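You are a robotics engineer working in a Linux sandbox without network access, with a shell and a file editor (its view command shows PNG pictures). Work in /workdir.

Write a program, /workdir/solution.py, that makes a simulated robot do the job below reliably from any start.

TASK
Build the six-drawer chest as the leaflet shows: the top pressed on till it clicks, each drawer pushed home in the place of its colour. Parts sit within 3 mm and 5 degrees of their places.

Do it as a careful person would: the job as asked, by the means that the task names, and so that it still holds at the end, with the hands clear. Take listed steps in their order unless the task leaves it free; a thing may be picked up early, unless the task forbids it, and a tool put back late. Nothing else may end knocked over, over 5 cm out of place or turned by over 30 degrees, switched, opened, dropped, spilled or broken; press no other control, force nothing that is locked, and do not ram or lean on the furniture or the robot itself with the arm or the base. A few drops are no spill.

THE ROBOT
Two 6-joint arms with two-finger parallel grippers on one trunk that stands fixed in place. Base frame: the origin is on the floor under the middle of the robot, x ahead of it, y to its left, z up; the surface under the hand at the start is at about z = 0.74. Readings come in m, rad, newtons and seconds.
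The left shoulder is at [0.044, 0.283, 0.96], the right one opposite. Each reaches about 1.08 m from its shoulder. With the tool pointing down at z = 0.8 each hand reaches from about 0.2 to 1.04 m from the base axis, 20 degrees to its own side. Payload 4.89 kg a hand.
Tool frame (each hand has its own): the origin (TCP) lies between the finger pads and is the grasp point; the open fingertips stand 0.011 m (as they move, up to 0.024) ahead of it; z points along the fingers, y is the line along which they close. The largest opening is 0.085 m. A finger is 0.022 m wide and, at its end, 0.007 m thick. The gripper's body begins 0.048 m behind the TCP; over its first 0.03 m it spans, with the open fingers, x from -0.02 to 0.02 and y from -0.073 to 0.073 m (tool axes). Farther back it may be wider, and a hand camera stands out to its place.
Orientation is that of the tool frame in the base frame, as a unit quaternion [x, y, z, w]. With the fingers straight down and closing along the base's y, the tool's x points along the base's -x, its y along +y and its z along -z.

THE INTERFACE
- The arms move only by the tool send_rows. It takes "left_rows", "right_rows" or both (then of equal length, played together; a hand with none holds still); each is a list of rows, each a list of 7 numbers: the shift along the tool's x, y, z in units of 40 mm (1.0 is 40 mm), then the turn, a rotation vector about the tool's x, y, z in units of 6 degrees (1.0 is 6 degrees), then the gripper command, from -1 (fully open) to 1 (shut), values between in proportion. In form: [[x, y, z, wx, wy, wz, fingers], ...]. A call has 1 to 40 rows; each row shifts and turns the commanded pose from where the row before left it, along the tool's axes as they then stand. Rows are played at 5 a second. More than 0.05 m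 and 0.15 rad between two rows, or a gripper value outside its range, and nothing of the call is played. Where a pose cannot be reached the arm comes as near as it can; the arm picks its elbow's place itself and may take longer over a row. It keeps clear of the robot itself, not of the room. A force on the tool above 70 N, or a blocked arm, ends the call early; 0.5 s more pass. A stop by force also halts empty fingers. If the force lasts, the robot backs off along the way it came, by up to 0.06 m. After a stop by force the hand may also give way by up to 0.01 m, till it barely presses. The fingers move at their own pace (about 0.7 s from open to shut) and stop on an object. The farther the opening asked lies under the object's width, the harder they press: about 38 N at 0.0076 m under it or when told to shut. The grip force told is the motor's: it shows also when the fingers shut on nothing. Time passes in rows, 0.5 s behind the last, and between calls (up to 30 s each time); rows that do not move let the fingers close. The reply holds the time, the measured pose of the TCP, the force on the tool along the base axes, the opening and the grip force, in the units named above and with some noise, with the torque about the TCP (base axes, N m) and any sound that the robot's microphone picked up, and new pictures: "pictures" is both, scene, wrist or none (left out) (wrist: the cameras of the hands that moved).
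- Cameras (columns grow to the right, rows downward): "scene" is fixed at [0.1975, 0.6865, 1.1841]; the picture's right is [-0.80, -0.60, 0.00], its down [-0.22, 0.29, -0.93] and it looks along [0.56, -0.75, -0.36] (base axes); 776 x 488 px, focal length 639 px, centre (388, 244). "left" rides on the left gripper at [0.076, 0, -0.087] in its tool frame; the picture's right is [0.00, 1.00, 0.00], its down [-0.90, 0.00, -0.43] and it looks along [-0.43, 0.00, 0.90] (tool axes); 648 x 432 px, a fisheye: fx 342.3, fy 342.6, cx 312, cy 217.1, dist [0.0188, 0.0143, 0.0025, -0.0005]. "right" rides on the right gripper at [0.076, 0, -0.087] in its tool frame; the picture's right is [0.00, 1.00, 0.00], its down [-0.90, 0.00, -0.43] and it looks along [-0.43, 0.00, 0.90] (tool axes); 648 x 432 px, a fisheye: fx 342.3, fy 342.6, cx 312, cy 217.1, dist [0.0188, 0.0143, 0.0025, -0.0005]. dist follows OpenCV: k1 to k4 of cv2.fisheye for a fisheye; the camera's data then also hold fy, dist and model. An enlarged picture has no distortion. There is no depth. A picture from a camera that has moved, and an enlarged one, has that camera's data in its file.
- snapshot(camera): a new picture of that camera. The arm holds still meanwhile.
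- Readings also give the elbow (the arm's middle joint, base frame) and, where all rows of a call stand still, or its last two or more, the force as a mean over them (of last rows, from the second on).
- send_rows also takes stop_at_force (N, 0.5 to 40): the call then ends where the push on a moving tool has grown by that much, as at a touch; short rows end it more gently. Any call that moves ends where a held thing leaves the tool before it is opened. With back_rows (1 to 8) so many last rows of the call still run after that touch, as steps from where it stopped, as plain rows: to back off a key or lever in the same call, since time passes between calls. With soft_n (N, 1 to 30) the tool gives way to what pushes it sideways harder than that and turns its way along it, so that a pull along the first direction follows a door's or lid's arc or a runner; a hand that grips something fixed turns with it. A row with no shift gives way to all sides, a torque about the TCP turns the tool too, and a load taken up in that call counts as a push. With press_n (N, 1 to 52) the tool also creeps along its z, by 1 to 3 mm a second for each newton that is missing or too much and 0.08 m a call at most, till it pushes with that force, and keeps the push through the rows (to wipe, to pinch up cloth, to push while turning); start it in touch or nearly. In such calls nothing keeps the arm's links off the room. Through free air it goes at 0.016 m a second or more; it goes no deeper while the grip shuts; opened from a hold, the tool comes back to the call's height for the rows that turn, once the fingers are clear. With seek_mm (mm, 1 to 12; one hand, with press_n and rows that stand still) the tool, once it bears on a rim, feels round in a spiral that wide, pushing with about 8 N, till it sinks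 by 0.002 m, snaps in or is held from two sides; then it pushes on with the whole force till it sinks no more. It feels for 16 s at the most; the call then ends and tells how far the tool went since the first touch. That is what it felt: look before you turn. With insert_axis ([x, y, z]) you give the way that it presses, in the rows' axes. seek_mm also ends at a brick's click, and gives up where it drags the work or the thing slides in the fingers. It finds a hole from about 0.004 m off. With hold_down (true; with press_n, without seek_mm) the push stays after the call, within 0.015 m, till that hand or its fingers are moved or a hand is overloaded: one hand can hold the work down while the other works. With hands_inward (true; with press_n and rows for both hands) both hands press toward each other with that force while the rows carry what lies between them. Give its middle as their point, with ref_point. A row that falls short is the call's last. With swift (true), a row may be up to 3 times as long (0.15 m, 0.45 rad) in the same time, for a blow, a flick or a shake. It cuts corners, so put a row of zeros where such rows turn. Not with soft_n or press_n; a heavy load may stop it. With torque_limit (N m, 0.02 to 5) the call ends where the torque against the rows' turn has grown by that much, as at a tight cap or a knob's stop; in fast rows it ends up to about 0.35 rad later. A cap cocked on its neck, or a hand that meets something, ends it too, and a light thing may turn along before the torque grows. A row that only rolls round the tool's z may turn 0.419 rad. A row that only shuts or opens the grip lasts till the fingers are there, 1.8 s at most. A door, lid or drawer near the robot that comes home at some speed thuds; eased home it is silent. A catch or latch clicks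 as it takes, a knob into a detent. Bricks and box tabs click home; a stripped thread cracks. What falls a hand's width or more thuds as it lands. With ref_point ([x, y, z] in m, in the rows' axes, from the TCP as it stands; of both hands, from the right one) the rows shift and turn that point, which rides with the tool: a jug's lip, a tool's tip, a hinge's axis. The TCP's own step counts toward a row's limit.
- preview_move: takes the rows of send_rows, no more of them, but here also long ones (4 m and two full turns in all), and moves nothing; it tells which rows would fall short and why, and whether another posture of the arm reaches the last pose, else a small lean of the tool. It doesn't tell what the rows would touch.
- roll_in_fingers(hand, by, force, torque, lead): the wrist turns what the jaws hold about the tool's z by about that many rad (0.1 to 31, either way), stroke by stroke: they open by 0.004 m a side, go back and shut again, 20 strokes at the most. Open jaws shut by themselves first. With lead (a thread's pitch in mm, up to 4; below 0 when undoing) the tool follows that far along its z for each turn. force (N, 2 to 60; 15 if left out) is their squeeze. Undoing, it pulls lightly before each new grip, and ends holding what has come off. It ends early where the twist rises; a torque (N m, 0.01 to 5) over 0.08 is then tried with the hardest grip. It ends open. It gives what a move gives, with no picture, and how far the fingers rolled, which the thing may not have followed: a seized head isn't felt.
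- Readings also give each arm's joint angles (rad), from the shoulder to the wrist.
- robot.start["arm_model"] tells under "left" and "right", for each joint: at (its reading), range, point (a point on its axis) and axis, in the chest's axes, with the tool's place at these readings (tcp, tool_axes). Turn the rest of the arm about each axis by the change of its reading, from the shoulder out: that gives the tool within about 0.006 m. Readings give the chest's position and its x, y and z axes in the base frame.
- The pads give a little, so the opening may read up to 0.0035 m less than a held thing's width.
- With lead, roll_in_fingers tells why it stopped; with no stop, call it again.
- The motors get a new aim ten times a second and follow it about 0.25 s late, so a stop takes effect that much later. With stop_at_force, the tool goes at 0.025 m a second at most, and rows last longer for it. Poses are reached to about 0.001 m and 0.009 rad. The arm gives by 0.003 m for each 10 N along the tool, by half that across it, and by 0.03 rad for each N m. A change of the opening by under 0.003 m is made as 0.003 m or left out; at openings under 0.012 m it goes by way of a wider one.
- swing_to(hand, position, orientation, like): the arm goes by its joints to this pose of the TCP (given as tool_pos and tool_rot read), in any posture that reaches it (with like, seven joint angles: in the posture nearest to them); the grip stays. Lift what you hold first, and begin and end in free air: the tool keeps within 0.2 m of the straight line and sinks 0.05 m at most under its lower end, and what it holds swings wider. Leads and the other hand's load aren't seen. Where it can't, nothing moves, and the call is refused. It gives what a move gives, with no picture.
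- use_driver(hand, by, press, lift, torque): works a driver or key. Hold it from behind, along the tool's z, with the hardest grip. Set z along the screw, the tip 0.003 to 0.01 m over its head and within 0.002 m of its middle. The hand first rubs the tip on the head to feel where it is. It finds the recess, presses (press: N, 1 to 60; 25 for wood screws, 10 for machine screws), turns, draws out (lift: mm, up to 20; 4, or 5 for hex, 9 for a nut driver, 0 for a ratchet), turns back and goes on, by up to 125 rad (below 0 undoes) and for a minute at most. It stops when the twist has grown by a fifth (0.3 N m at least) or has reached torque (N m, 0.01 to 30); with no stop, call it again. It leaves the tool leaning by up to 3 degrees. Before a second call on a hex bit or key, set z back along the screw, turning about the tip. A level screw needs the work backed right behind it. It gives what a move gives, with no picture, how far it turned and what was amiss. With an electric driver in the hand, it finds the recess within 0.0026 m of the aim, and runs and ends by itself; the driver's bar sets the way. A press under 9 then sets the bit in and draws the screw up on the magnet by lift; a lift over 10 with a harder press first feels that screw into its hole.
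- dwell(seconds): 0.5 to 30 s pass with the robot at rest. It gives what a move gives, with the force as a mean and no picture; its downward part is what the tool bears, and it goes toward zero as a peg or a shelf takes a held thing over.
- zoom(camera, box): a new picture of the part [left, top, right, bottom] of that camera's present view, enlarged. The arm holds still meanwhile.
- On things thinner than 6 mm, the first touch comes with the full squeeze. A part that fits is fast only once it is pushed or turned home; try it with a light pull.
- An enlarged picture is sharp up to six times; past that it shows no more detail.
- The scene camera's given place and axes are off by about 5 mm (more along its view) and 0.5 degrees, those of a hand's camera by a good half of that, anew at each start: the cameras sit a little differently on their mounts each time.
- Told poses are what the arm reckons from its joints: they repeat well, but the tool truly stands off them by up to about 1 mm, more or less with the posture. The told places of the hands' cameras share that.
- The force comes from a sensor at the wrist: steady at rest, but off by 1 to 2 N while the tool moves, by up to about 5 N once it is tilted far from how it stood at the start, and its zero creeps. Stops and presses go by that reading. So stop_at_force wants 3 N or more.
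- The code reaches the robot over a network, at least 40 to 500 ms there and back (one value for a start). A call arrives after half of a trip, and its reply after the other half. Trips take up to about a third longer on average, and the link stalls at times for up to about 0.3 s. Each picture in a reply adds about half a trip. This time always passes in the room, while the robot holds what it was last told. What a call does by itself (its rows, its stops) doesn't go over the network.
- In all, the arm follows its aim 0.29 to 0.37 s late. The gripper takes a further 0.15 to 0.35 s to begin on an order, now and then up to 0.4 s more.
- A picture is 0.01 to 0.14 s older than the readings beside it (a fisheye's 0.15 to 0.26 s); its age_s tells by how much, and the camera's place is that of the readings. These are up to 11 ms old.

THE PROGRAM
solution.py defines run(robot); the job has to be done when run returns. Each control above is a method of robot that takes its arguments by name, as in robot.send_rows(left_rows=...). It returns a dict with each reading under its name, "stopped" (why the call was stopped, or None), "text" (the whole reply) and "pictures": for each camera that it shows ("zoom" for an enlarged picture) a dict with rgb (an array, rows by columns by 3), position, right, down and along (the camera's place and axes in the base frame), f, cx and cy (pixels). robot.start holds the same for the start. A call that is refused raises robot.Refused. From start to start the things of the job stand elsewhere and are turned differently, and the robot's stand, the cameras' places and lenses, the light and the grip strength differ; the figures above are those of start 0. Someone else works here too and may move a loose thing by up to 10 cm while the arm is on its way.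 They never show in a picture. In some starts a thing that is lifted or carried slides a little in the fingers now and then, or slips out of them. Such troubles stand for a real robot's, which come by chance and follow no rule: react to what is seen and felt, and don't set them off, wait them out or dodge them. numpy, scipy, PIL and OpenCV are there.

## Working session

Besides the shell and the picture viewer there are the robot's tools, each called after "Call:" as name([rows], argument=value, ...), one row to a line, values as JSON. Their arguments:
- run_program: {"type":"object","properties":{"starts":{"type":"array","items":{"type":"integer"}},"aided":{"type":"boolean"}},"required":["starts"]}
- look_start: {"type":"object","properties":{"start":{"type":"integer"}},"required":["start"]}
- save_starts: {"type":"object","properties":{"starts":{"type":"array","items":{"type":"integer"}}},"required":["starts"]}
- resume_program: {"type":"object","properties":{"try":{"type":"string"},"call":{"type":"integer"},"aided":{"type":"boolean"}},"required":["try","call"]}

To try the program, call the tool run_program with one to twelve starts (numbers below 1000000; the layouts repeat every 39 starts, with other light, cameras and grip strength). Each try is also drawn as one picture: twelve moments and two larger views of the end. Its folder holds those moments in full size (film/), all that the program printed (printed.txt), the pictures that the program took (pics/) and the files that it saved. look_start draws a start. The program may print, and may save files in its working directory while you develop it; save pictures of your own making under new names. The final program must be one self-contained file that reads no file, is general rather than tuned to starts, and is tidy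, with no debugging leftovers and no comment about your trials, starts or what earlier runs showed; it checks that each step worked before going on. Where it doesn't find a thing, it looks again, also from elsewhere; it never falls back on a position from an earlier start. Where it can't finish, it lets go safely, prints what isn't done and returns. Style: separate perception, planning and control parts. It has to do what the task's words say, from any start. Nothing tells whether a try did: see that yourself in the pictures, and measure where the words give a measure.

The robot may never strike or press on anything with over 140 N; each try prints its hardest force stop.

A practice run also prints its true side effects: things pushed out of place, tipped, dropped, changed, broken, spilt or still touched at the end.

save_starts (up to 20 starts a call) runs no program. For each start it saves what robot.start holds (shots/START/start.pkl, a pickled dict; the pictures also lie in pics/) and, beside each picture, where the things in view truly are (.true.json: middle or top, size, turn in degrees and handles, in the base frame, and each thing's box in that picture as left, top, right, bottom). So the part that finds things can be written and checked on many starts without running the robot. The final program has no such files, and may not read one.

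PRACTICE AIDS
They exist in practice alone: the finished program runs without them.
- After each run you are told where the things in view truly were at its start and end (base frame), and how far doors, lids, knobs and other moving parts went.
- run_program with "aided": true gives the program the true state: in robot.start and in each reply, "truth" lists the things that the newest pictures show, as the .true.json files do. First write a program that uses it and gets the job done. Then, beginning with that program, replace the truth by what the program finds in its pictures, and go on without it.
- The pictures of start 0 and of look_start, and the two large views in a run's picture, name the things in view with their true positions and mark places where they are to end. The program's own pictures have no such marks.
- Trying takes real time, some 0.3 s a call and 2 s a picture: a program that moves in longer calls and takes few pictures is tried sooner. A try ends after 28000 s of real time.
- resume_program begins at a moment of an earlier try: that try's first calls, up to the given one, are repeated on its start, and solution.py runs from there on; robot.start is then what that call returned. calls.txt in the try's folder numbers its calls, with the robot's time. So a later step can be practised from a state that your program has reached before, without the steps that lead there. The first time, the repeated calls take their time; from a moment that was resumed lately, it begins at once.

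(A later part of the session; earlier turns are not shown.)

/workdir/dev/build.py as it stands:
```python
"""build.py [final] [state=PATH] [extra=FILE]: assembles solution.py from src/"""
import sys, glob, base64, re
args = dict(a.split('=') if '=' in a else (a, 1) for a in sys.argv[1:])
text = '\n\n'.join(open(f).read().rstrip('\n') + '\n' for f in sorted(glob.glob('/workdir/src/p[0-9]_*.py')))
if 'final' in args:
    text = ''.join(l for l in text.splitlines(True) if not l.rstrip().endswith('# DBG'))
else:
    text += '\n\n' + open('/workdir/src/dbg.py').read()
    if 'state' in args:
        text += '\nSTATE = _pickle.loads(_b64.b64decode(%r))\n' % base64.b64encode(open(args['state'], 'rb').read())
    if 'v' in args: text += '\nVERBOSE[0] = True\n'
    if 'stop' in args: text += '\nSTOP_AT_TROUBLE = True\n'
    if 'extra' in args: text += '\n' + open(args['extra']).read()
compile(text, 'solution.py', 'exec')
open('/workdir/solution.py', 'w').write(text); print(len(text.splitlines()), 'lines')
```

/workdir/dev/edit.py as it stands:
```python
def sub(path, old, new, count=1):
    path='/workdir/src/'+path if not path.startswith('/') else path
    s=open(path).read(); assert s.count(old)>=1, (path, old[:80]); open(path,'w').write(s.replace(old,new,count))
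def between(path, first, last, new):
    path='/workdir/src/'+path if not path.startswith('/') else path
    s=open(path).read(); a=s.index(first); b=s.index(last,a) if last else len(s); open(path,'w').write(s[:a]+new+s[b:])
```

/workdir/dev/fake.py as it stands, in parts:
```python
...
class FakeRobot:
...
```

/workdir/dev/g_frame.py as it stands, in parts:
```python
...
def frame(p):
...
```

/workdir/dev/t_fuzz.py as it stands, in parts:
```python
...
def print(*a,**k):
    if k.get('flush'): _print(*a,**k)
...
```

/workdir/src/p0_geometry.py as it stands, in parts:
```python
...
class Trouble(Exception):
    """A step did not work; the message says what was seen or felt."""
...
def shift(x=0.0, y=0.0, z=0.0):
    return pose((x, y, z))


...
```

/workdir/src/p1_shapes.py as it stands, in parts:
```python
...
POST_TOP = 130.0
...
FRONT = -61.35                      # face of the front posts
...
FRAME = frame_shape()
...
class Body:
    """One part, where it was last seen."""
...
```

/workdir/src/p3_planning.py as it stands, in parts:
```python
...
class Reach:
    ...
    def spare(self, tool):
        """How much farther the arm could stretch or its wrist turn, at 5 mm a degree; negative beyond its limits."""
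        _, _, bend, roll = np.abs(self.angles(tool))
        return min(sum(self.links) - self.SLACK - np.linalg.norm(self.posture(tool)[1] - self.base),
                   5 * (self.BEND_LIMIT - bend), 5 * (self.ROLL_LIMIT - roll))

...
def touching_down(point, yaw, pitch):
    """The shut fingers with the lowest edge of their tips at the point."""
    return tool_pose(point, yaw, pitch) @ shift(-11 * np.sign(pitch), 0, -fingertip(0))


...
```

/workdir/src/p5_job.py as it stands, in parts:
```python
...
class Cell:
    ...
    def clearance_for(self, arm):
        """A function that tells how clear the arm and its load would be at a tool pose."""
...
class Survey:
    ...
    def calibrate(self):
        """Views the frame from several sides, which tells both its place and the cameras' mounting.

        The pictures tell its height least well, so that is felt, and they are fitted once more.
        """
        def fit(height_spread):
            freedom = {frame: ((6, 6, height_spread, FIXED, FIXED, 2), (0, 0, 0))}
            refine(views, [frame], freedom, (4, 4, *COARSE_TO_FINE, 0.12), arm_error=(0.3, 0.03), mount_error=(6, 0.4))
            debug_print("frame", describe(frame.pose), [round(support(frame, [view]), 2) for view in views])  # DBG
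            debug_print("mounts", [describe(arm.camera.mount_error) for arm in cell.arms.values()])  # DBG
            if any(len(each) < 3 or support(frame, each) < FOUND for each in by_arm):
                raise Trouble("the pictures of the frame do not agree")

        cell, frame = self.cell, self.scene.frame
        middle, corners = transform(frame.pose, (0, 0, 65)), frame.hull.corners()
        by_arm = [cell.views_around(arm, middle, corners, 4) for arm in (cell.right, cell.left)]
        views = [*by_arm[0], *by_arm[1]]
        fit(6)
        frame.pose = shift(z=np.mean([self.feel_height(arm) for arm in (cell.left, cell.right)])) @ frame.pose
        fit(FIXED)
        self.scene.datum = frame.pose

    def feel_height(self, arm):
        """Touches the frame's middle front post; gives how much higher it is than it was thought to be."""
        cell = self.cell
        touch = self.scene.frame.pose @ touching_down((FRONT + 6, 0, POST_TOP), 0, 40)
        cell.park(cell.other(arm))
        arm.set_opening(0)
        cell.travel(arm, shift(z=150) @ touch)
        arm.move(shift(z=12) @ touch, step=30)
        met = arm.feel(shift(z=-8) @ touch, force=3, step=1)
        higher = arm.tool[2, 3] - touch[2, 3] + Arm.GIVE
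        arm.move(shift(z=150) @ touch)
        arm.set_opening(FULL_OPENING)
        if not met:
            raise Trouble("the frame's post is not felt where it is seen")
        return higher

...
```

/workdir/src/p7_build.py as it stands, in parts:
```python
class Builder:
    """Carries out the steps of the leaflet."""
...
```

```bash
cd /workdir; cat > dev/t_touch.py <<'EOF'
exec(open('/workdir/dev/fake.py').read())
def debug_reply(*a): pass
def debug_print(*a): pass
for x in (766,816,866,900):
  for y in (-220,-170,-95,-20,50,120):
    r=FakeRobot(0); b=Builder(r); cell=b.cell; sc=cell.scene
    sc.frame=Body(FRAME,shift(x,y,752))
    out=[]
    for arm in (cell.left,cell.right):
        touch = sc.frame.pose @ touching_down((FRONT + 6, 0, POST_TOP), 0, 40)
        try: b.survey.feel_height(arm); res='?'
        except Trouble as e: res='ok' if 'not felt' in str(e) else str(e)
        out.append((res,[round(arm.reach.spare(shift(z=z)@touch)) for z in (-8,150)], round(cell.clearance_for(arm)(shift(z=150)@touch))))
    print(x,y,out)
EOF
OMP_NUM_THREADS=1 python3 dev/t_touch.py; cat src/p3_planning.py
```

```text
766 -220 [('ok', [95, 62], 35), ('ok', [311, 311], 35)]
766 -170 [('ok', [134, 99], 35), ('ok', [294, 294], 35)]
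766 -95 [('ok', [189, 153], 35), ('ok', [270, 267], 35)]
766 -20 [('ok', [240, 202], 35), ('ok', [250, 226], 35)]
766 50 [('the right arm has no free way back', [258, 243], 35), ('ok', [221, 183], 35)]
766 120 [('the right arm has no free way back', [278, 278], 35), ('ok', [171, 135], 35)]
816 -220 [('ok', [63, 32], 35), ('ok', [313, 278], 35)]
816 -170 [('ok', [100, 68], 35), ('ok', [297, 260], 35)]
816 -95 [('ok', [153, 119], 35), ('ok', [268, 228], 35)]
816 -20 [('ok', [202, 165], 35), ('ok', [226, 188], 35)]
816 50 [('the right arm has no free way back', [244, 205], 35), ('ok', [183, 147], 35)]
816 120 [('the right arm has no free way back', [280, 239], 35), ('ok', [136, 102], 35)]
866 -220 [('the left arm has no free way to [ 803. -220. 1058.]', [29, -1], 25), ('ok', [274, 234], 35)]
866 -170 [('ok', [65, 34], 35), ('ok', [256, 217], 35)]
866 -95 [('ok', [115, 83], 35), ('ok', [224, 186], 35)]
866 -20 [('ok', [162, 128], 35), ('ok', [185, 149], 35)]
866 50 [('the right arm has no free way back', [201, 165], 35), ('ok', [144, 110], 35)]
866 120 [('the right arm has no free way back', [235, 198], 35), ('ok', [99, 67], 35)]
900 -220 [('the left arm has no free way to [ 837. -220. 1058.]', [5, -24], 25), ('ok', [241, 203], 35)]
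900 -170 [('ok', [40, 10], 35), ('ok', [224, 187], 35)]
900 -95 [('ok', [89, 58], 35), ('ok', [193, 158], 35)]
900 -20 [('ok', [134, 101], 35), ('ok', [156, 122], 35)]
900 50 [('the right arm has no free way back', [172, 137], 35), ('ok', [116, 84], 35)]
900 120 [('the right arm has no free way back', [204, 168], 35), ('ok', [73, 42], 35)]
# ======================================================================================
# Planning
# ======================================================================================

class Reach:
    """The geometry of one arm: a turning base, two long links and three wrist joints."""

    SLACK = 10.0                    # kept back from the stretched-out arm
    BEND_LIMIT = 67.0               # how far the tool may lean out of the arm's plane
    ROLL_LIMIT = 170.0

    def __init__(self, model, chest_position):
        points, axes = 1000 * (np.array(model["point"]) + chest_position), np.array(model["axis"])
        flat = points - np.outer(points @ axes[1], axes[1])
        self.base = points[0]
        self.aside = (points[6] - points[0]) @ axes[1]
        self.links = np.linalg.norm(flat[3] - flat[1]), np.linalg.norm(flat[4] - flat[3])
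        self.wrist_length = abs((points[6] - points[5]) @ axes[5])
        self.tool_length = (1000 * (np.array(model["tcp"]) + chest_position) - points[5]) @ model["tool_axes"][2]

    def posture(self, tool):
        """The base's turn, the end of the forearm, and the two bends of the wrist."""
        last = tool[:3, 3] - self.tool_length * tool[:3, 2]
        x, y, _ = last - self.base
        swing = np.arctan2(y, x) - np.arcsin(self.aside / max(np.hypot(x, y), 200))
        normal = np.array([-np.sin(swing), np.cos(swing), 0])
        link = np.cross(tool[:3, 2], normal)
        first = last - self.wrist_length * link / np.linalg.norm(link)
        return np.degrees(swing), first - self.aside * normal, first, last

    def angles(self, tool):
        """The base's turn, the tool's lean within the arm's plane and out of it, and its roll."""
        swing = self.posture(tool)[0]
        (_, _, forward), (across, along, sideways), (_, _, up) = (turn(z=-swing) @ tool)[:3, :3] * (-1, 1, -1)
        return np.array([swing, *np.degrees([np.arctan2(forward, up), np.arctan2(-sideways, np.hypot(across, along)),
                                             np.arctan2(across, along)])])

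    def spare(self, tool):
        """How much farther the arm could stretch or its wrist turn, at 5 mm a degree; negative beyond its limits."""
        _, _, bend, roll = np.abs(self.angles(tool))
        return min(sum(self.links) - self.SLACK - np.linalg.norm(self.posture(tool)[1] - self.base),
                   5 * (self.BEND_LIMIT - bend), 5 * (self.ROLL_LIMIT - roll))

    def boxes(self, tool):
        """The forearm and the wrist."""
        _, forearm_end, first, last = self.posture(tool)
        span = forearm_end - self.base
        length = min(np.linalg.norm(span), sum(self.links))
        along = span / np.linalg.norm(span)
        upward = np.array([0, 0, 1]) - along[2] * along
        foot = (length ** 2 + self.links[0] ** 2 - self.links[1] ** 2) / (2 * length)
        rise = np.sqrt(max(self.links[0] ** 2 - foot ** 2, 0))
        elbow = self.base + foot * along + rise * upward / np.linalg.norm(upward)
        rods = []
        for start, end in ((elbow, forearm_end), (forearm_end, first), (first, last)):
            rod_length = np.linalg.norm(end - start)
            placed = pose(start, Rotation.align_vectors([end - start], [(0, 0, 1)])[0].as_matrix())
            rods.append(Boxes.spanning([((-45, 45), (-45, 45), (-55, rod_length + 45))]).at(placed))
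        return Boxes.joined(rods)

    def between(self, start, end, step, angle_step):
        """Poses along a straight line, with the wrist's joints turning evenly."""
        def rotations(count):
            angles = np.linspace(self.angles(start), self.angles(end), count + 1)
            return Rotation.from_euler("z", angles[:, :1], degrees=True) * Rotation.from_euler("YXZ", angles[:, 1:], degrees=True)

        coarse = rotations(10)
        angle = 10 * np.degrees((coarse[:-1].inv() * coarse[1:]).magnitude().max())
        count = int(max(np.linalg.norm(end[:3, 3] - start[:3, 3]) / step, angle / angle_step) - 1e-6) + 1
        positions = np.linspace(start[:3, 3], end[:3, 3], count + 1)
        return [pose(*each) for each in zip(positions, rotations(count).as_matrix() * (-1, 1, -1))][1:]


def plan_route(reach, start, goal, clearance, margin=14.0):
    """Corner poses of a free way from start to goal: straight, over the top or by a detour; else None."""
    def raised(tool, height):
        corner = shift(z=max(height - tool[2, 3], 0)) @ tool
        inward = (reach.base - tool[:3, 3]) * (1, 1, 0)
        for _ in range(20):
            if reach.spare(corner) < 0:
                corner = pose(10 * inward / np.linalg.norm(inward)) @ corner
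        return corner

    def free(first, last):
        tools = reach.between(first, last, 12, 4)
        for tool in tools[::-4] + tools:
            needed = min(margin, *(room - 0.5 + 0.15 * max(np.linalg.norm(tool[:3, 3] - end[:3, 3]) - 40, 0)
                                   for end, room in ends))
            if reach.spare(tool) < least_spare or clearance(tool) < needed:
                return False
        return True

    ends = [(start, clearance(start)), (goal, clearance(goal))]
    least_spare = min(reach.spare(start), 0) - 3
    if reach.spare(goal) < 0 or ends[1][1] < -2:
        return None
    if free(start, goal):
        return [goal]
    for height in min(start[2, 3], goal[2, 3]) + np.arange(40, 480, 40):
        corners = [start, raised(start, height), raised(goal, height), goal]
        if all(free(*leg) for leg in (corners[1:3], corners[:2], corners[2:])):
            return corners[1:]
    return detour(reach, start, goal, free)


def detour(reach, start, goal, free, tries=250):
    """Grows free ways out of both ends, through random corners above the line between them, till two meet."""
    def nearest(ways):
        return ways[:1] + sorted(ways[1:], key=lambda way: np.linalg.norm(offset(way[-1], corner)[0]))[:3]

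    dice = np.random.default_rng(0)
    line = reach.between(start, goal, 20, 10)
    outward, back = [[start]], [[goal]]
    for _ in range(tries):
        place, stance = (line[dice.choice((0, -1, dice.integers(len(line))))] for _ in range(2))
        righting = Rotation.align_vectors([(0, 0, -1)], [stance[:3, 2]])[0] ** dice.choice((0, 0, 0.5, 1))
        corner = pose(place[:3, 3] + dice.uniform((-140, -180, 20), (100, 180, 240)), righting.as_matrix() @ stance[:3, :3])
        joins = [next((way for way in nearest(ways) if free(way[-1], corner)), None) for ways in (outward, back)]
        if all(joins):
            return [*joins[0][1:], corner, *joins[1][::-1]]
        for ways, way in zip((outward, back), joins):
            if way:
                ways.append([*way, corner])
    return None


SIGHT = np.array([-0.2, 0, 0.98])   # in the tool's axes, where the fingers leave the hand's camera a free view


def viewing_pose(target, yaw, pitch, distance):
    tool = tool_pose((0, 0, 0), yaw, pitch)
    return pose(target - transform(tool, np.array([76, 0, -87]) + distance * SIGHT)) @ tool


def facing_view(part, blockers, side):
    """The yaw and the pitch, as seen from the other side, that show most of a held part's face."""
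    def shown(view):
        direction = tool_pose((0, 0, 0), *view)[:3, :3] @ SIGHT
        hidden = blockers.hide(transform(part.pose, part.shape.inner), part.centre - 300 * direction)
        return round(min(abs(direction @ part.pose[:3, :3] @ part.shape.normal), 0.55) * (1 - hidden.mean()), 1)

    return max(((side * yaw, pitch) for pitch in (40, 10) for yaw in (30, 75, -15)), key=shown)


def most_different(tools, count):
    """Some of the poses, turned as far from one another as they can be."""
    chosen = tools[:1]
    while len(chosen) < min(count, len(tools)):
        chosen.append(max(tools, key=lambda tool: min(np.linalg.norm(offset(tool, each)[1]) for each in chosen)))
    return chosen


HOVER = 55.0                        # how far from a part a hand begins to close in, and how far it lifts it

# The bench stands in a corner: the two walls and the window with its sill, relative to the frame.
ROOM = Boxes.spanning([((-2000, 600), (-900, -720), (-750, 1500)), ((420, 600), (-900, 1500), (-750, 1500)),
                       ((-2000, -456), (-720, -512), (540, 1500))])


class Scene:
    """What is known to stand on the table."""

    def __init__(self):
        self.frame = None
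        self.datum = None           # the frame's pose as the survey found it
        self.parts = []
        self.colours = None         # of the drawers, by row from the bottom and column from the left
        self.leaflet = Boxes.spanning([])
        self.stands = Boxes.spanning([])
        self.homes = []             # the parts as they were laid out
        self.surveyed = False

    @property
    def bodies(self):
        return [self.frame, *self.parts] if self.frame else []

    @property
    def board_height(self):
        return self.frame.pose[2, 3] if self.frame else TABLE_HEIGHT + BOARD_THICKNESS

    def without(self, *bodies):
        return [body for body in self.bodies if body not in bodies]

    def built_in(self, *ignored):
        return [part for part in self.parts if part.seat is not None and part not in ignored]

    def loose(self, *ignored):
        return [part for part in self.parts if part.seat is None and part not in ignored]

    def missing(self):
        """The kind of each part whose place is not known."""
        return [shape for shape, count in KIT.items() for _ in range(count - sum(part.shape is shape for part in self.parts))]

    def chest(self, *ignored):
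        """The frame with what is built into it, as one body."""
        return Body(assembled(self.built_in(*ignored)), self.datum)

    def move_frame(self, frame_pose):
        self.frame.pose = frame_pose
        for part in self.built_in():
            part.pose = frame_pose @ part.seat

    def rests_level(self, body):
        """Whether a part lies the right way up on the board or on its stand."""
        height = self.board_height + (RISER_HEIGHT if body.shape is SHELF else 0)
        return body.pose[2, 2] > 0.999 and abs(body.pose[2, 3] - height) < 3

    def note_homes(self):
        self.homes = [copy.copy(body) for body in self.bodies if self.rests_level(body)]
        self.stands = Boxes.joined(Boxes.spanning(STANDS.get(home.shape, [])).at(home.pose) for home in self.homes)

    def free_places(self, places, drawers, *spaces):
        """Those of the places where one of the drawers would lie clear of all else, and of the spaces."""
        taken = Boxes.joined([self.obstacles(*drawers if len(drawers) == 1 else ()), *spaces])
        return [place for place in places if DRAWER.hull.at(shift(z=7) @ place).clearance(taken) > 6]

    def resting_places(self, part, taken_from):
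        """Where a held part can be put back: where it was taken from, or where one of its kind was laid out."""
        others = Boxes.joined(body.hull for body in self.without(part))
        return [home.pose for home in (Body(part.shape, taken_from), *self.homes)
                if home.shape is part.shape and self.rests_level(home) and home.hull.clearance(others) > -1]

    def laying_places(self, part, in_hand):
        """Yields poses in which a held part touches the board well clear of all else, the flattest first."""
        stances = [tool_pose((0, 0, 0), yaw, pitch) @ turn(x=lean) @ in_hand
                   for yaw, pitch, lean in grid(spread(90, 45), (0, 25, -25, 50), (0, 30, -30))]
        spots = transform(self.frame.pose, grid((-150, -90, -30), sorted(spread(350, 50), key=abs), (0,)))
        obstacles = self.obstacles(part)
        for stance in sorted(stances, key=lambda each: np.ptp(part.shape.hull.at(each).corners()[:, 2])):
            corners = part.shape.hull.at(stance).corners()
            for spot in spots:
                place = pose(spot - (*corners.mean(0)[:2], corners[:, 2].min())) @ stance
                if part.shape.hull.at(shift(z=11) @ place).clearance(obstacles, 11) > 10:
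                    yield place

    def lifted_free(self, part):
        """The part's pose at the end of a straight lift that frees it from what it lies among."""
        if not self.rests_level(part):
            obstacles = self.obstacles(part)
            resting = min(part.solid.clearance(obstacles), 0)
            slants = [axis for axis in (*part.pose[:3, :3].T, *-part.pose[:3, :3].T, np.array((-1, 0, 0))) if axis[2] > -0.1]
            for direction in ((0, 0, 1), *(unit(axis + (0, 0, rise)) for rise in (1, 0) for axis in slants)):
                for way in np.outer(range(5, 170, 5), direction):
                    room = part.solid.at(pose(way)).clearance(obstacles, 15)
                    if room < resting - 1.5:
                        break
                    if room > 12 and np.linalg.norm(way) >= HOVER:
                        return pose(way) @ part.pose
        return shift(z=HOVER) @ part.pose

    @property
    def walls(self):
        return ROOM.at(self.frame.pose) if self.frame else Boxes.spanning([])

    def obstacles(self, *ignored):
        """The table and what is on it; till the survey is done, all that could stand there."""
        height = self.board_height + (-BOARD_THICKNESS if self.surveyed else 255)
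        table = Boxes.spanning([((450, 1400), (-1000, 1000), (500, height))])
        return Boxes.joined([table, self.stands, self.leaflet, *(body.hull for body in self.without(*ignored))])


@dataclass
class Step:
    """One part to build in: its seat relative to the frame, and the height of the opening above the seat."""
    title: str
    shape: Shape
    seat: np.ndarray
    colour: str = "grey"
    headroom: float = np.inf

    @property
    def outward(self):
        """The way out of the seat."""
        return np.array((-1, 0, 0) if self.shape in (SHELF, DRAWER) else (0, 0, 1))

    @property
    def tolerance(self):
        """How far out of its seat the part may seem; the back sheet's height is hard to tell, and the top holds it down."""
        return 3.5 if self.shape is BACK else 2.0

    def suits(self, part):
        return (part.shape, part.colour) == (self.shape, self.colour)


def leaflet_steps(colours):
    """The steps in the leaflet's order, with the drawers' colours by row and column."""
    sides = list(zip(("left", "right"), COLUMNS))
    steps = [Step(f"the {side} upright", UPRIGHT, shift(-1.5, y, FLOOR))
             for side, y in zip(("right", "middle", "left"), POST_ROWS)]
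    steps.append(Step("the back sheet", BACK, shift(54.6, 0, FLOOR) @ turn(z=-90)))
    steps.append(Step("the top", TOP, shift(z=POST_TOP)))
    for row, z in zip(("lower", "upper"), RIB_TOPS):
        steps += [Step(f"the {row} {side} shelf", SHELF, shift(FRONT + 1, y, z)) for side, y in sides]
    floors, ceilings = (FLOOR, *np.add(RIB_TOPS, SHELF_THICKNESS)), (*np.subtract(RIB_TOPS, LIP), POST_TOP)
    for row, pair, floor, ceiling in zip(("bottom", "middle", "top"), colours, floors, ceilings):
        steps += [Step(f"the {row} {side} drawer", DRAWER, shift(FRONT, y, floor), colour, ceiling - floor)
                  for (side, y), colour in zip(sides, pair)]
    return steps


def feeding_path(step):
    """Poses, relative to the seat, that feed a shelf or a drawer in as far as the fingers can follow.

    A shelf goes in well above its ribs. A drawer has little room under the lip of the shelf
    above: tilted, it tucks its upper rear edge under the lip, and then lifts the lower one in.
    """
    if step.shape is SHELF:
        return [shift(-out, 0, 7) for out in (134, 120, 28)]
    low = min(step.headroom - 31.5, 2.0)
    return [shift(x, 0, z) @ turn(y=tilt) @ shift(-112) for x, z, tilt in (
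        (-26, low, 10), (-11, low, 10), (-2.2, low, 10), (-2.2, 1.9, 10), (4, 1.7, 5), (14, 1.2, 0), (69, 1.2, 0))]


def way_in(step):
    """Poses, relative to the seat, through which a hand has to be able to carry the step's part."""
    if step.shape in (SHELF, DRAWER):
        return feeding_path(step)
    return [shift(z=z) for z in {UPRIGHT: (0, 134), BACK: (40, 134), TOP: (0, 25)}[step.shape]]


# Places on the board, relative to the frame, where a drawer can wait, and where it can be taken anew the right way round.
SPARE_PLACES = [shift(x, y) @ turn(z=yaw) @ shift(-52) for yaw in (0, -45, -90)
                for y in (*range(-160, -440, -20), 65, -65) for x in (-160, -110, -60, 0)]
TURNING_PLACES = [shift(-160, -10) @ turn(z=yaw) @ shift(-52) for yaw in (0, 25, -25, 50, -50)]


def lane(step):
    """The space in front of an opening that a part and the fingers need, relative to the frame."""
    return Boxes.spanning([((-170, 0), (-52, 52), (-12, 60))]).at(step.seat)


@dataclass(eq=False)
class Grip:
    """A way to hold a part.

    It has the tool's pose relative to the part, the part's width between the pads, the opening
    before the grasp, the direction, in the part's axes, that the hand comes from, and a merit
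    that is less than 1 where other grips hold better.
    """
    tool: np.ndarray
    width: float
    opening: float
    outward: tuple = (0, 0, 1)
    merit: float = 1.0

    def approach(self, *distances):
        """The tool's poses, relative to the part, at these distances from the grip."""
        return [pose(distance * np.array(self.outward)) @ self.tool for distance in distances]

    def turned(self, motion):
        return Grip(motion @ self.tool, self.width, self.opening, motion[:3, :3] @ self.outward)

    def swept(self):
        """The space that the gripper takes, relative to the part, as it closes in and grips."""
        opened = gripper_boxes(self.opening)
        return Boxes.joined([gripper_boxes(self.width).at(self.tool), *map(opened.at, self.approach(0, 20, HOVER))])


UPRIGHT_GRIP = Grip(tool_pose((0, 0, 113), 0, 45), 9, 32)
# The back sheet leaves its rack held by one end of its upper edge, and goes into the frame held by the other.
BACK_GRIPS = Grip(tool_pose((-45, 0, 120), 0, 45), 3, 32), Grip(tool_pose((33, 0, 120), 180, 50), 3, 32)
TOP_GRIPS = [Grip(tool_pose((-1.4, 0, 37), yaw, pitch), 14, 45) for yaw in (-90, 90) for pitch in (0, 12, 24)]
# Across the front end, with the fingertips just clear of the board: for a shelf on its riser, and for one beside it.
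SHELF_GRIPS = [Grip(tool_pose((5, 0, z), 0, 35), 55.2, opening, merit=merit)
               for z, opening, merit in ((14.5, 68, 1.0), (20, 68, 0.1), (20, 62, 0.1))]


def drawer_grip(along, yaw, pitch, opening=66):
    return Grip(tool_pose((along, 0, 30), yaw, pitch), 53.8, opening)


def drawer_grips():
    """The ways to hold a drawer only to move it: across its body, else by one wall."""
    across = [drawer_grip(along, yaw, pitch, opening) for along, yaw, pitch, opening
              in itertools.product((25, 55, 90), (0, 180), (0, 15, 30), (68, 61))]
    by_side = [Grip(tool_pose((55, side * 25.65, 36), yaw, pitch), 2.5, 16)
               for side, yaw, pitch in itertools.product((-1, 1), (0, 180), (0, 20))]
    by_back = [Grip(tool_pose((109, 0, 36), yaw, pitch), 6, 20) for yaw, pitch in itertools.product((-90, 90), (0, 15))]
    return across, by_side + by_back


# The grips by which the parts can be built in, and those that take them as they are laid out.
BUILDING_GRIPS = {UPRIGHT: [UPRIGHT_GRIP], BACK: BACK_GRIPS[1:], TOP: TOP_GRIPS, SHELF: SHELF_GRIPS,
                  DRAWER: [drawer_grip(18, 0, 25, opening) for opening in (68, 61)]}
FETCHING_GRIPS = {**BUILDING_GRIPS, BACK: BACK_GRIPS[:1]}


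def rim_grips(span, axis):
    """Grips on the four rims of a box that is squeezed along one axis; each comes with its depth."""
    box, axes = Boxes.spanning([span]), np.eye(3)
    middle, half = box.centres[0], box.halves[0]
    width = 2 * half[axis]
    for rim, side, (end, inset), pitch, flip, depth in itertools.product(
            {0, 1, 2} - {axis}, (-1, 1), ((0, 0), (-1, 14), (1, 14), (-1, 3), (1, 3)),
            (0, -22.5, 22.5, -45, 45, -60, 60), (1, -1), (4.5, 9, 16, 24)):
        outward, closing = side * axes[rim], flip * axes[axis]
        along = np.cross(closing, -outward)
        spot = middle + outward * half + end * along * np.maximum(half - inset, 0)
        corner = fingertip(width) * np.cos(np.radians(pitch)) + 11 * abs(np.sin(np.radians(pitch)))
        tool = pose(spot + (corner - depth) * outward, np.array([along, closing, -outward]).T) @ turn(y=pitch)
        yield Grip(tool, width, width + 14, outward)


def pad_cover(grip, span):
    """How many square millimetres of a pad lie on a box."""
    tip = fingertip(grip.width)
    pad = transform(grip.tool, grid(spread(10.5, 1), (0,), tip - np.arange(0.5, 30)))
    return (Boxes.spanning([span]).distances(pad) < 0).sum()


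@functools.cache
def all_grips(shape):
    """The grips that a kind of part allows: those that fetch it, then the firm ones near its middle, then the others."""
    rated = [(min(np.sqrt(cover), 18) - 0.08 * np.linalg.norm(grip.tool[:3, 3] - shape.hull.centres[0]), grip)
             for span, axis in shape.pinches for grip in rim_grips(span, axis)
             if (cover := pad_cover(grip, span)) > 12 and grip.swept.clearance(shape.solid, 5) > -0.6]
    return [*FETCHING_GRIPS[shape], *(grip for _, grip in sorted(rated, key=lambda each: -each[0]))]


def meeting_turns(left_grip, right_grip):
    """How a part may be turned while both hands hold it, each from above and from its own side."""
    tools = np.array([left_grip.tool, right_grip.tool])
    wrists = placed(np.array([(0, 0, -150)]), tools)[:, 0]
    aligned = pose(rotation=Rotation.align_vectors(
        [(0, 1, 0), (0, 0, -1)], [wrists[0] - wrists[1], tools[:, :3, 2].sum(0) + 1e-3], (np.inf, 1))[0].as_matrix())
    turns = (turn(z=yaw) @ turn(y=-lean) @ aligned for yaw in (0, 25, -25) for lean in (0, 30, 60, -30))
    return [each for each in turns if (each @ tools)[:, 2, 2].max() < 0.1]


def squared(part_pose, tool, grip):
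    """Where a part goes when the pads close on it: square to them and midway between them."""
    in_hand = inverse(tool) @ part_pose
    normal = in_hand[:3, :3] @ grip.tool[:3, 1]
    motion = pose(rotation=Rotation.align_vectors([(0, 1, 0)], [normal])[0].as_matrix())
    in_hand = motion @ in_hand
    in_hand[1, 3] -= transform(in_hand, grip.tool[:3, 3])[1]
    return tool @ in_hand


def touching_down(point, yaw, pitch):
    """The shut fingers with the lowest edge of their tips at the point."""
    return tool_pose(point, yaw, pitch) @ shift(-11 * np.sign(pitch), 0, -fingertip(0))


def pushing_poses(shape):
    """Ways for the shut fingers to touch a part so as to push it home, relative to the part.

    The foremost edge of the tips meets a shelf or a drawer low down: riding over it would tip it.
    """
    if shape in (SHELF, DRAWER):
        point = (0, 0, 1.5 - LIP) if shape is SHELF else (KNOB[0][0], 0, KNOB[2][0] + 3)
        return [tool_pose(point, 0, 35) @ shift(11, 0, -fingertip(0))]
    points, yaws = {TOP: ([(-1.4, 0, 36)], (90, -90)), UPRIGHT: ([(0, 0, 118)], (0, 180)),
                    BACK: ([(x, 0, 118) for x in COLUMNS], (90, 0, 180))}[shape]
    return [touching_down(point, yaw, pitch) for pitch in (0, 12, 24, 36) for yaw in yaws for point in points]
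```

```bash
cd /workdir; cat > /tmp/e.py <<'EOF'
exec(open('/workdir/dev/edit.py').read())
sub('p5_job.py','''        frame.pose = shift(z=np.mean([self.feel_height(arm) for arm in (cell.left, cell.right)])) @ frame.pose
''','''        touch = frame.pose @ touching_down((FRONT + 6, 0, POST_TOP), 0, 40)
        able = [arm for arm in (cell.left, cell.right) if arm.reach.spare(shift(z=150) @ touch) > 0]
        frame.pose = shift(z=np.mean([self.feel_height(arm, touch) for arm in able or [cell.right]])) @ frame.pose
''')
sub('p5_job.py','''    def feel_height(self, arm):
        """Touches the frame's middle front post; gives how much higher it is than it was thought to be."""
        cell = self.cell
        touch = self.scene.frame.pose @ touching_down((FRONT + 6, 0, POST_TOP), 0, 40)
''','''    def feel_height(self, arm, touch):
        """Touches a post of the frame from above; gives how much higher it is than it was thought to be."""
        cell = self.cell
''')
sub('p5_job.py','''        if not met:
            raise Trouble("the frame's post is not felt where it is seen")
        return higher''','''        debug_print("felt", arm.hand, met, round(higher, 2), arm.force)  # DBG
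        if not met:
            raise Trouble("the frame's post is not felt where it is seen")
        return higher''')
EOF
python3 /tmp/e.py; python3 dev/build.py; export OMP_NUM_THREADS=1; sh dev/plan_all.sh
```

```text
2445 lines
0 15 ok 807 s 14 ['l>', 'moved(-157,-10)', 'moved(-157,-10)']
1 15 ok 833 s 12 ['l>', 'moved(-157,-10)', 'moved(-157,-10)']
2 15 ok 833 s 16 ['l>', 'moved(-157,-10)', 'moved(-157,-10)', 'moved(-158,-8)']
3 15 ok 789 s 11 ['l>', 'moved(-157,-10)']
4 15 ok 808 s 14 ['l>', 'moved(-157,-10)', 'moved(-157,-10)']
5 15 ok 847 s 16 ['l>', 'moved(-157,-10)', 'moved(-157,-10)', 'moved(-157,-10)']
6 15 ok 818 s 16 ['l>', 'detour2', 'detour5', 'moved(-157,-10)', 'moved(-157,-10)']
7 15 ok 843 s 15 ['l>', 'moved(-157,-10)', 'moved(-157,-10)', 'moved(-157,-10)']
8 15 ok 842 s 11 ['l>', 'moved(-157,-10)', 'moved(-157,-10)', 'moved(-158,-12)']
9 15 ok 810 s 10 ['l>', 'moved(-157,-10)', 'moved(-157,-10)']
10 15 ok 796 s 13 ['l>', 'detour2', 'moved(-157,-10)']
11 15 ok 798 s 12 ['l>', 'moved(-157,-10)']
12 15 ok 812 s 13 ['l>', 'moved(-157,-10)', 'moved(-157,-10)']
13 15 ok 796 s 14 ['l>', 'detour2', 'detour5', 'moved(-157,-10)']
14 15 ok 830 s 14 ['l>', 'moved(-157,-10)', 'moved(-157,-10)']
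15 15 ok 855 s 12 ['l>', 'moved(-157,-10)', 'moved(-158,-12)', 'moved(-157,-10)']
16 15 ok 804 s 12 ['l>', 'moved(-157,-10)']
17 15 ok 823 s 14 ['l>', 'moved(-157,-10)', 'moved(-157,-10)']
18 15 ok 798 s 13 ['l>', 'detour2', 'moved(-157,-10)']
19 15 ok 876 s 12 ['l>', 'moved(-157,-10)', 'moved(-157,-10)', 'moved(-157,-10)', 'moved(-157,-10)']
```

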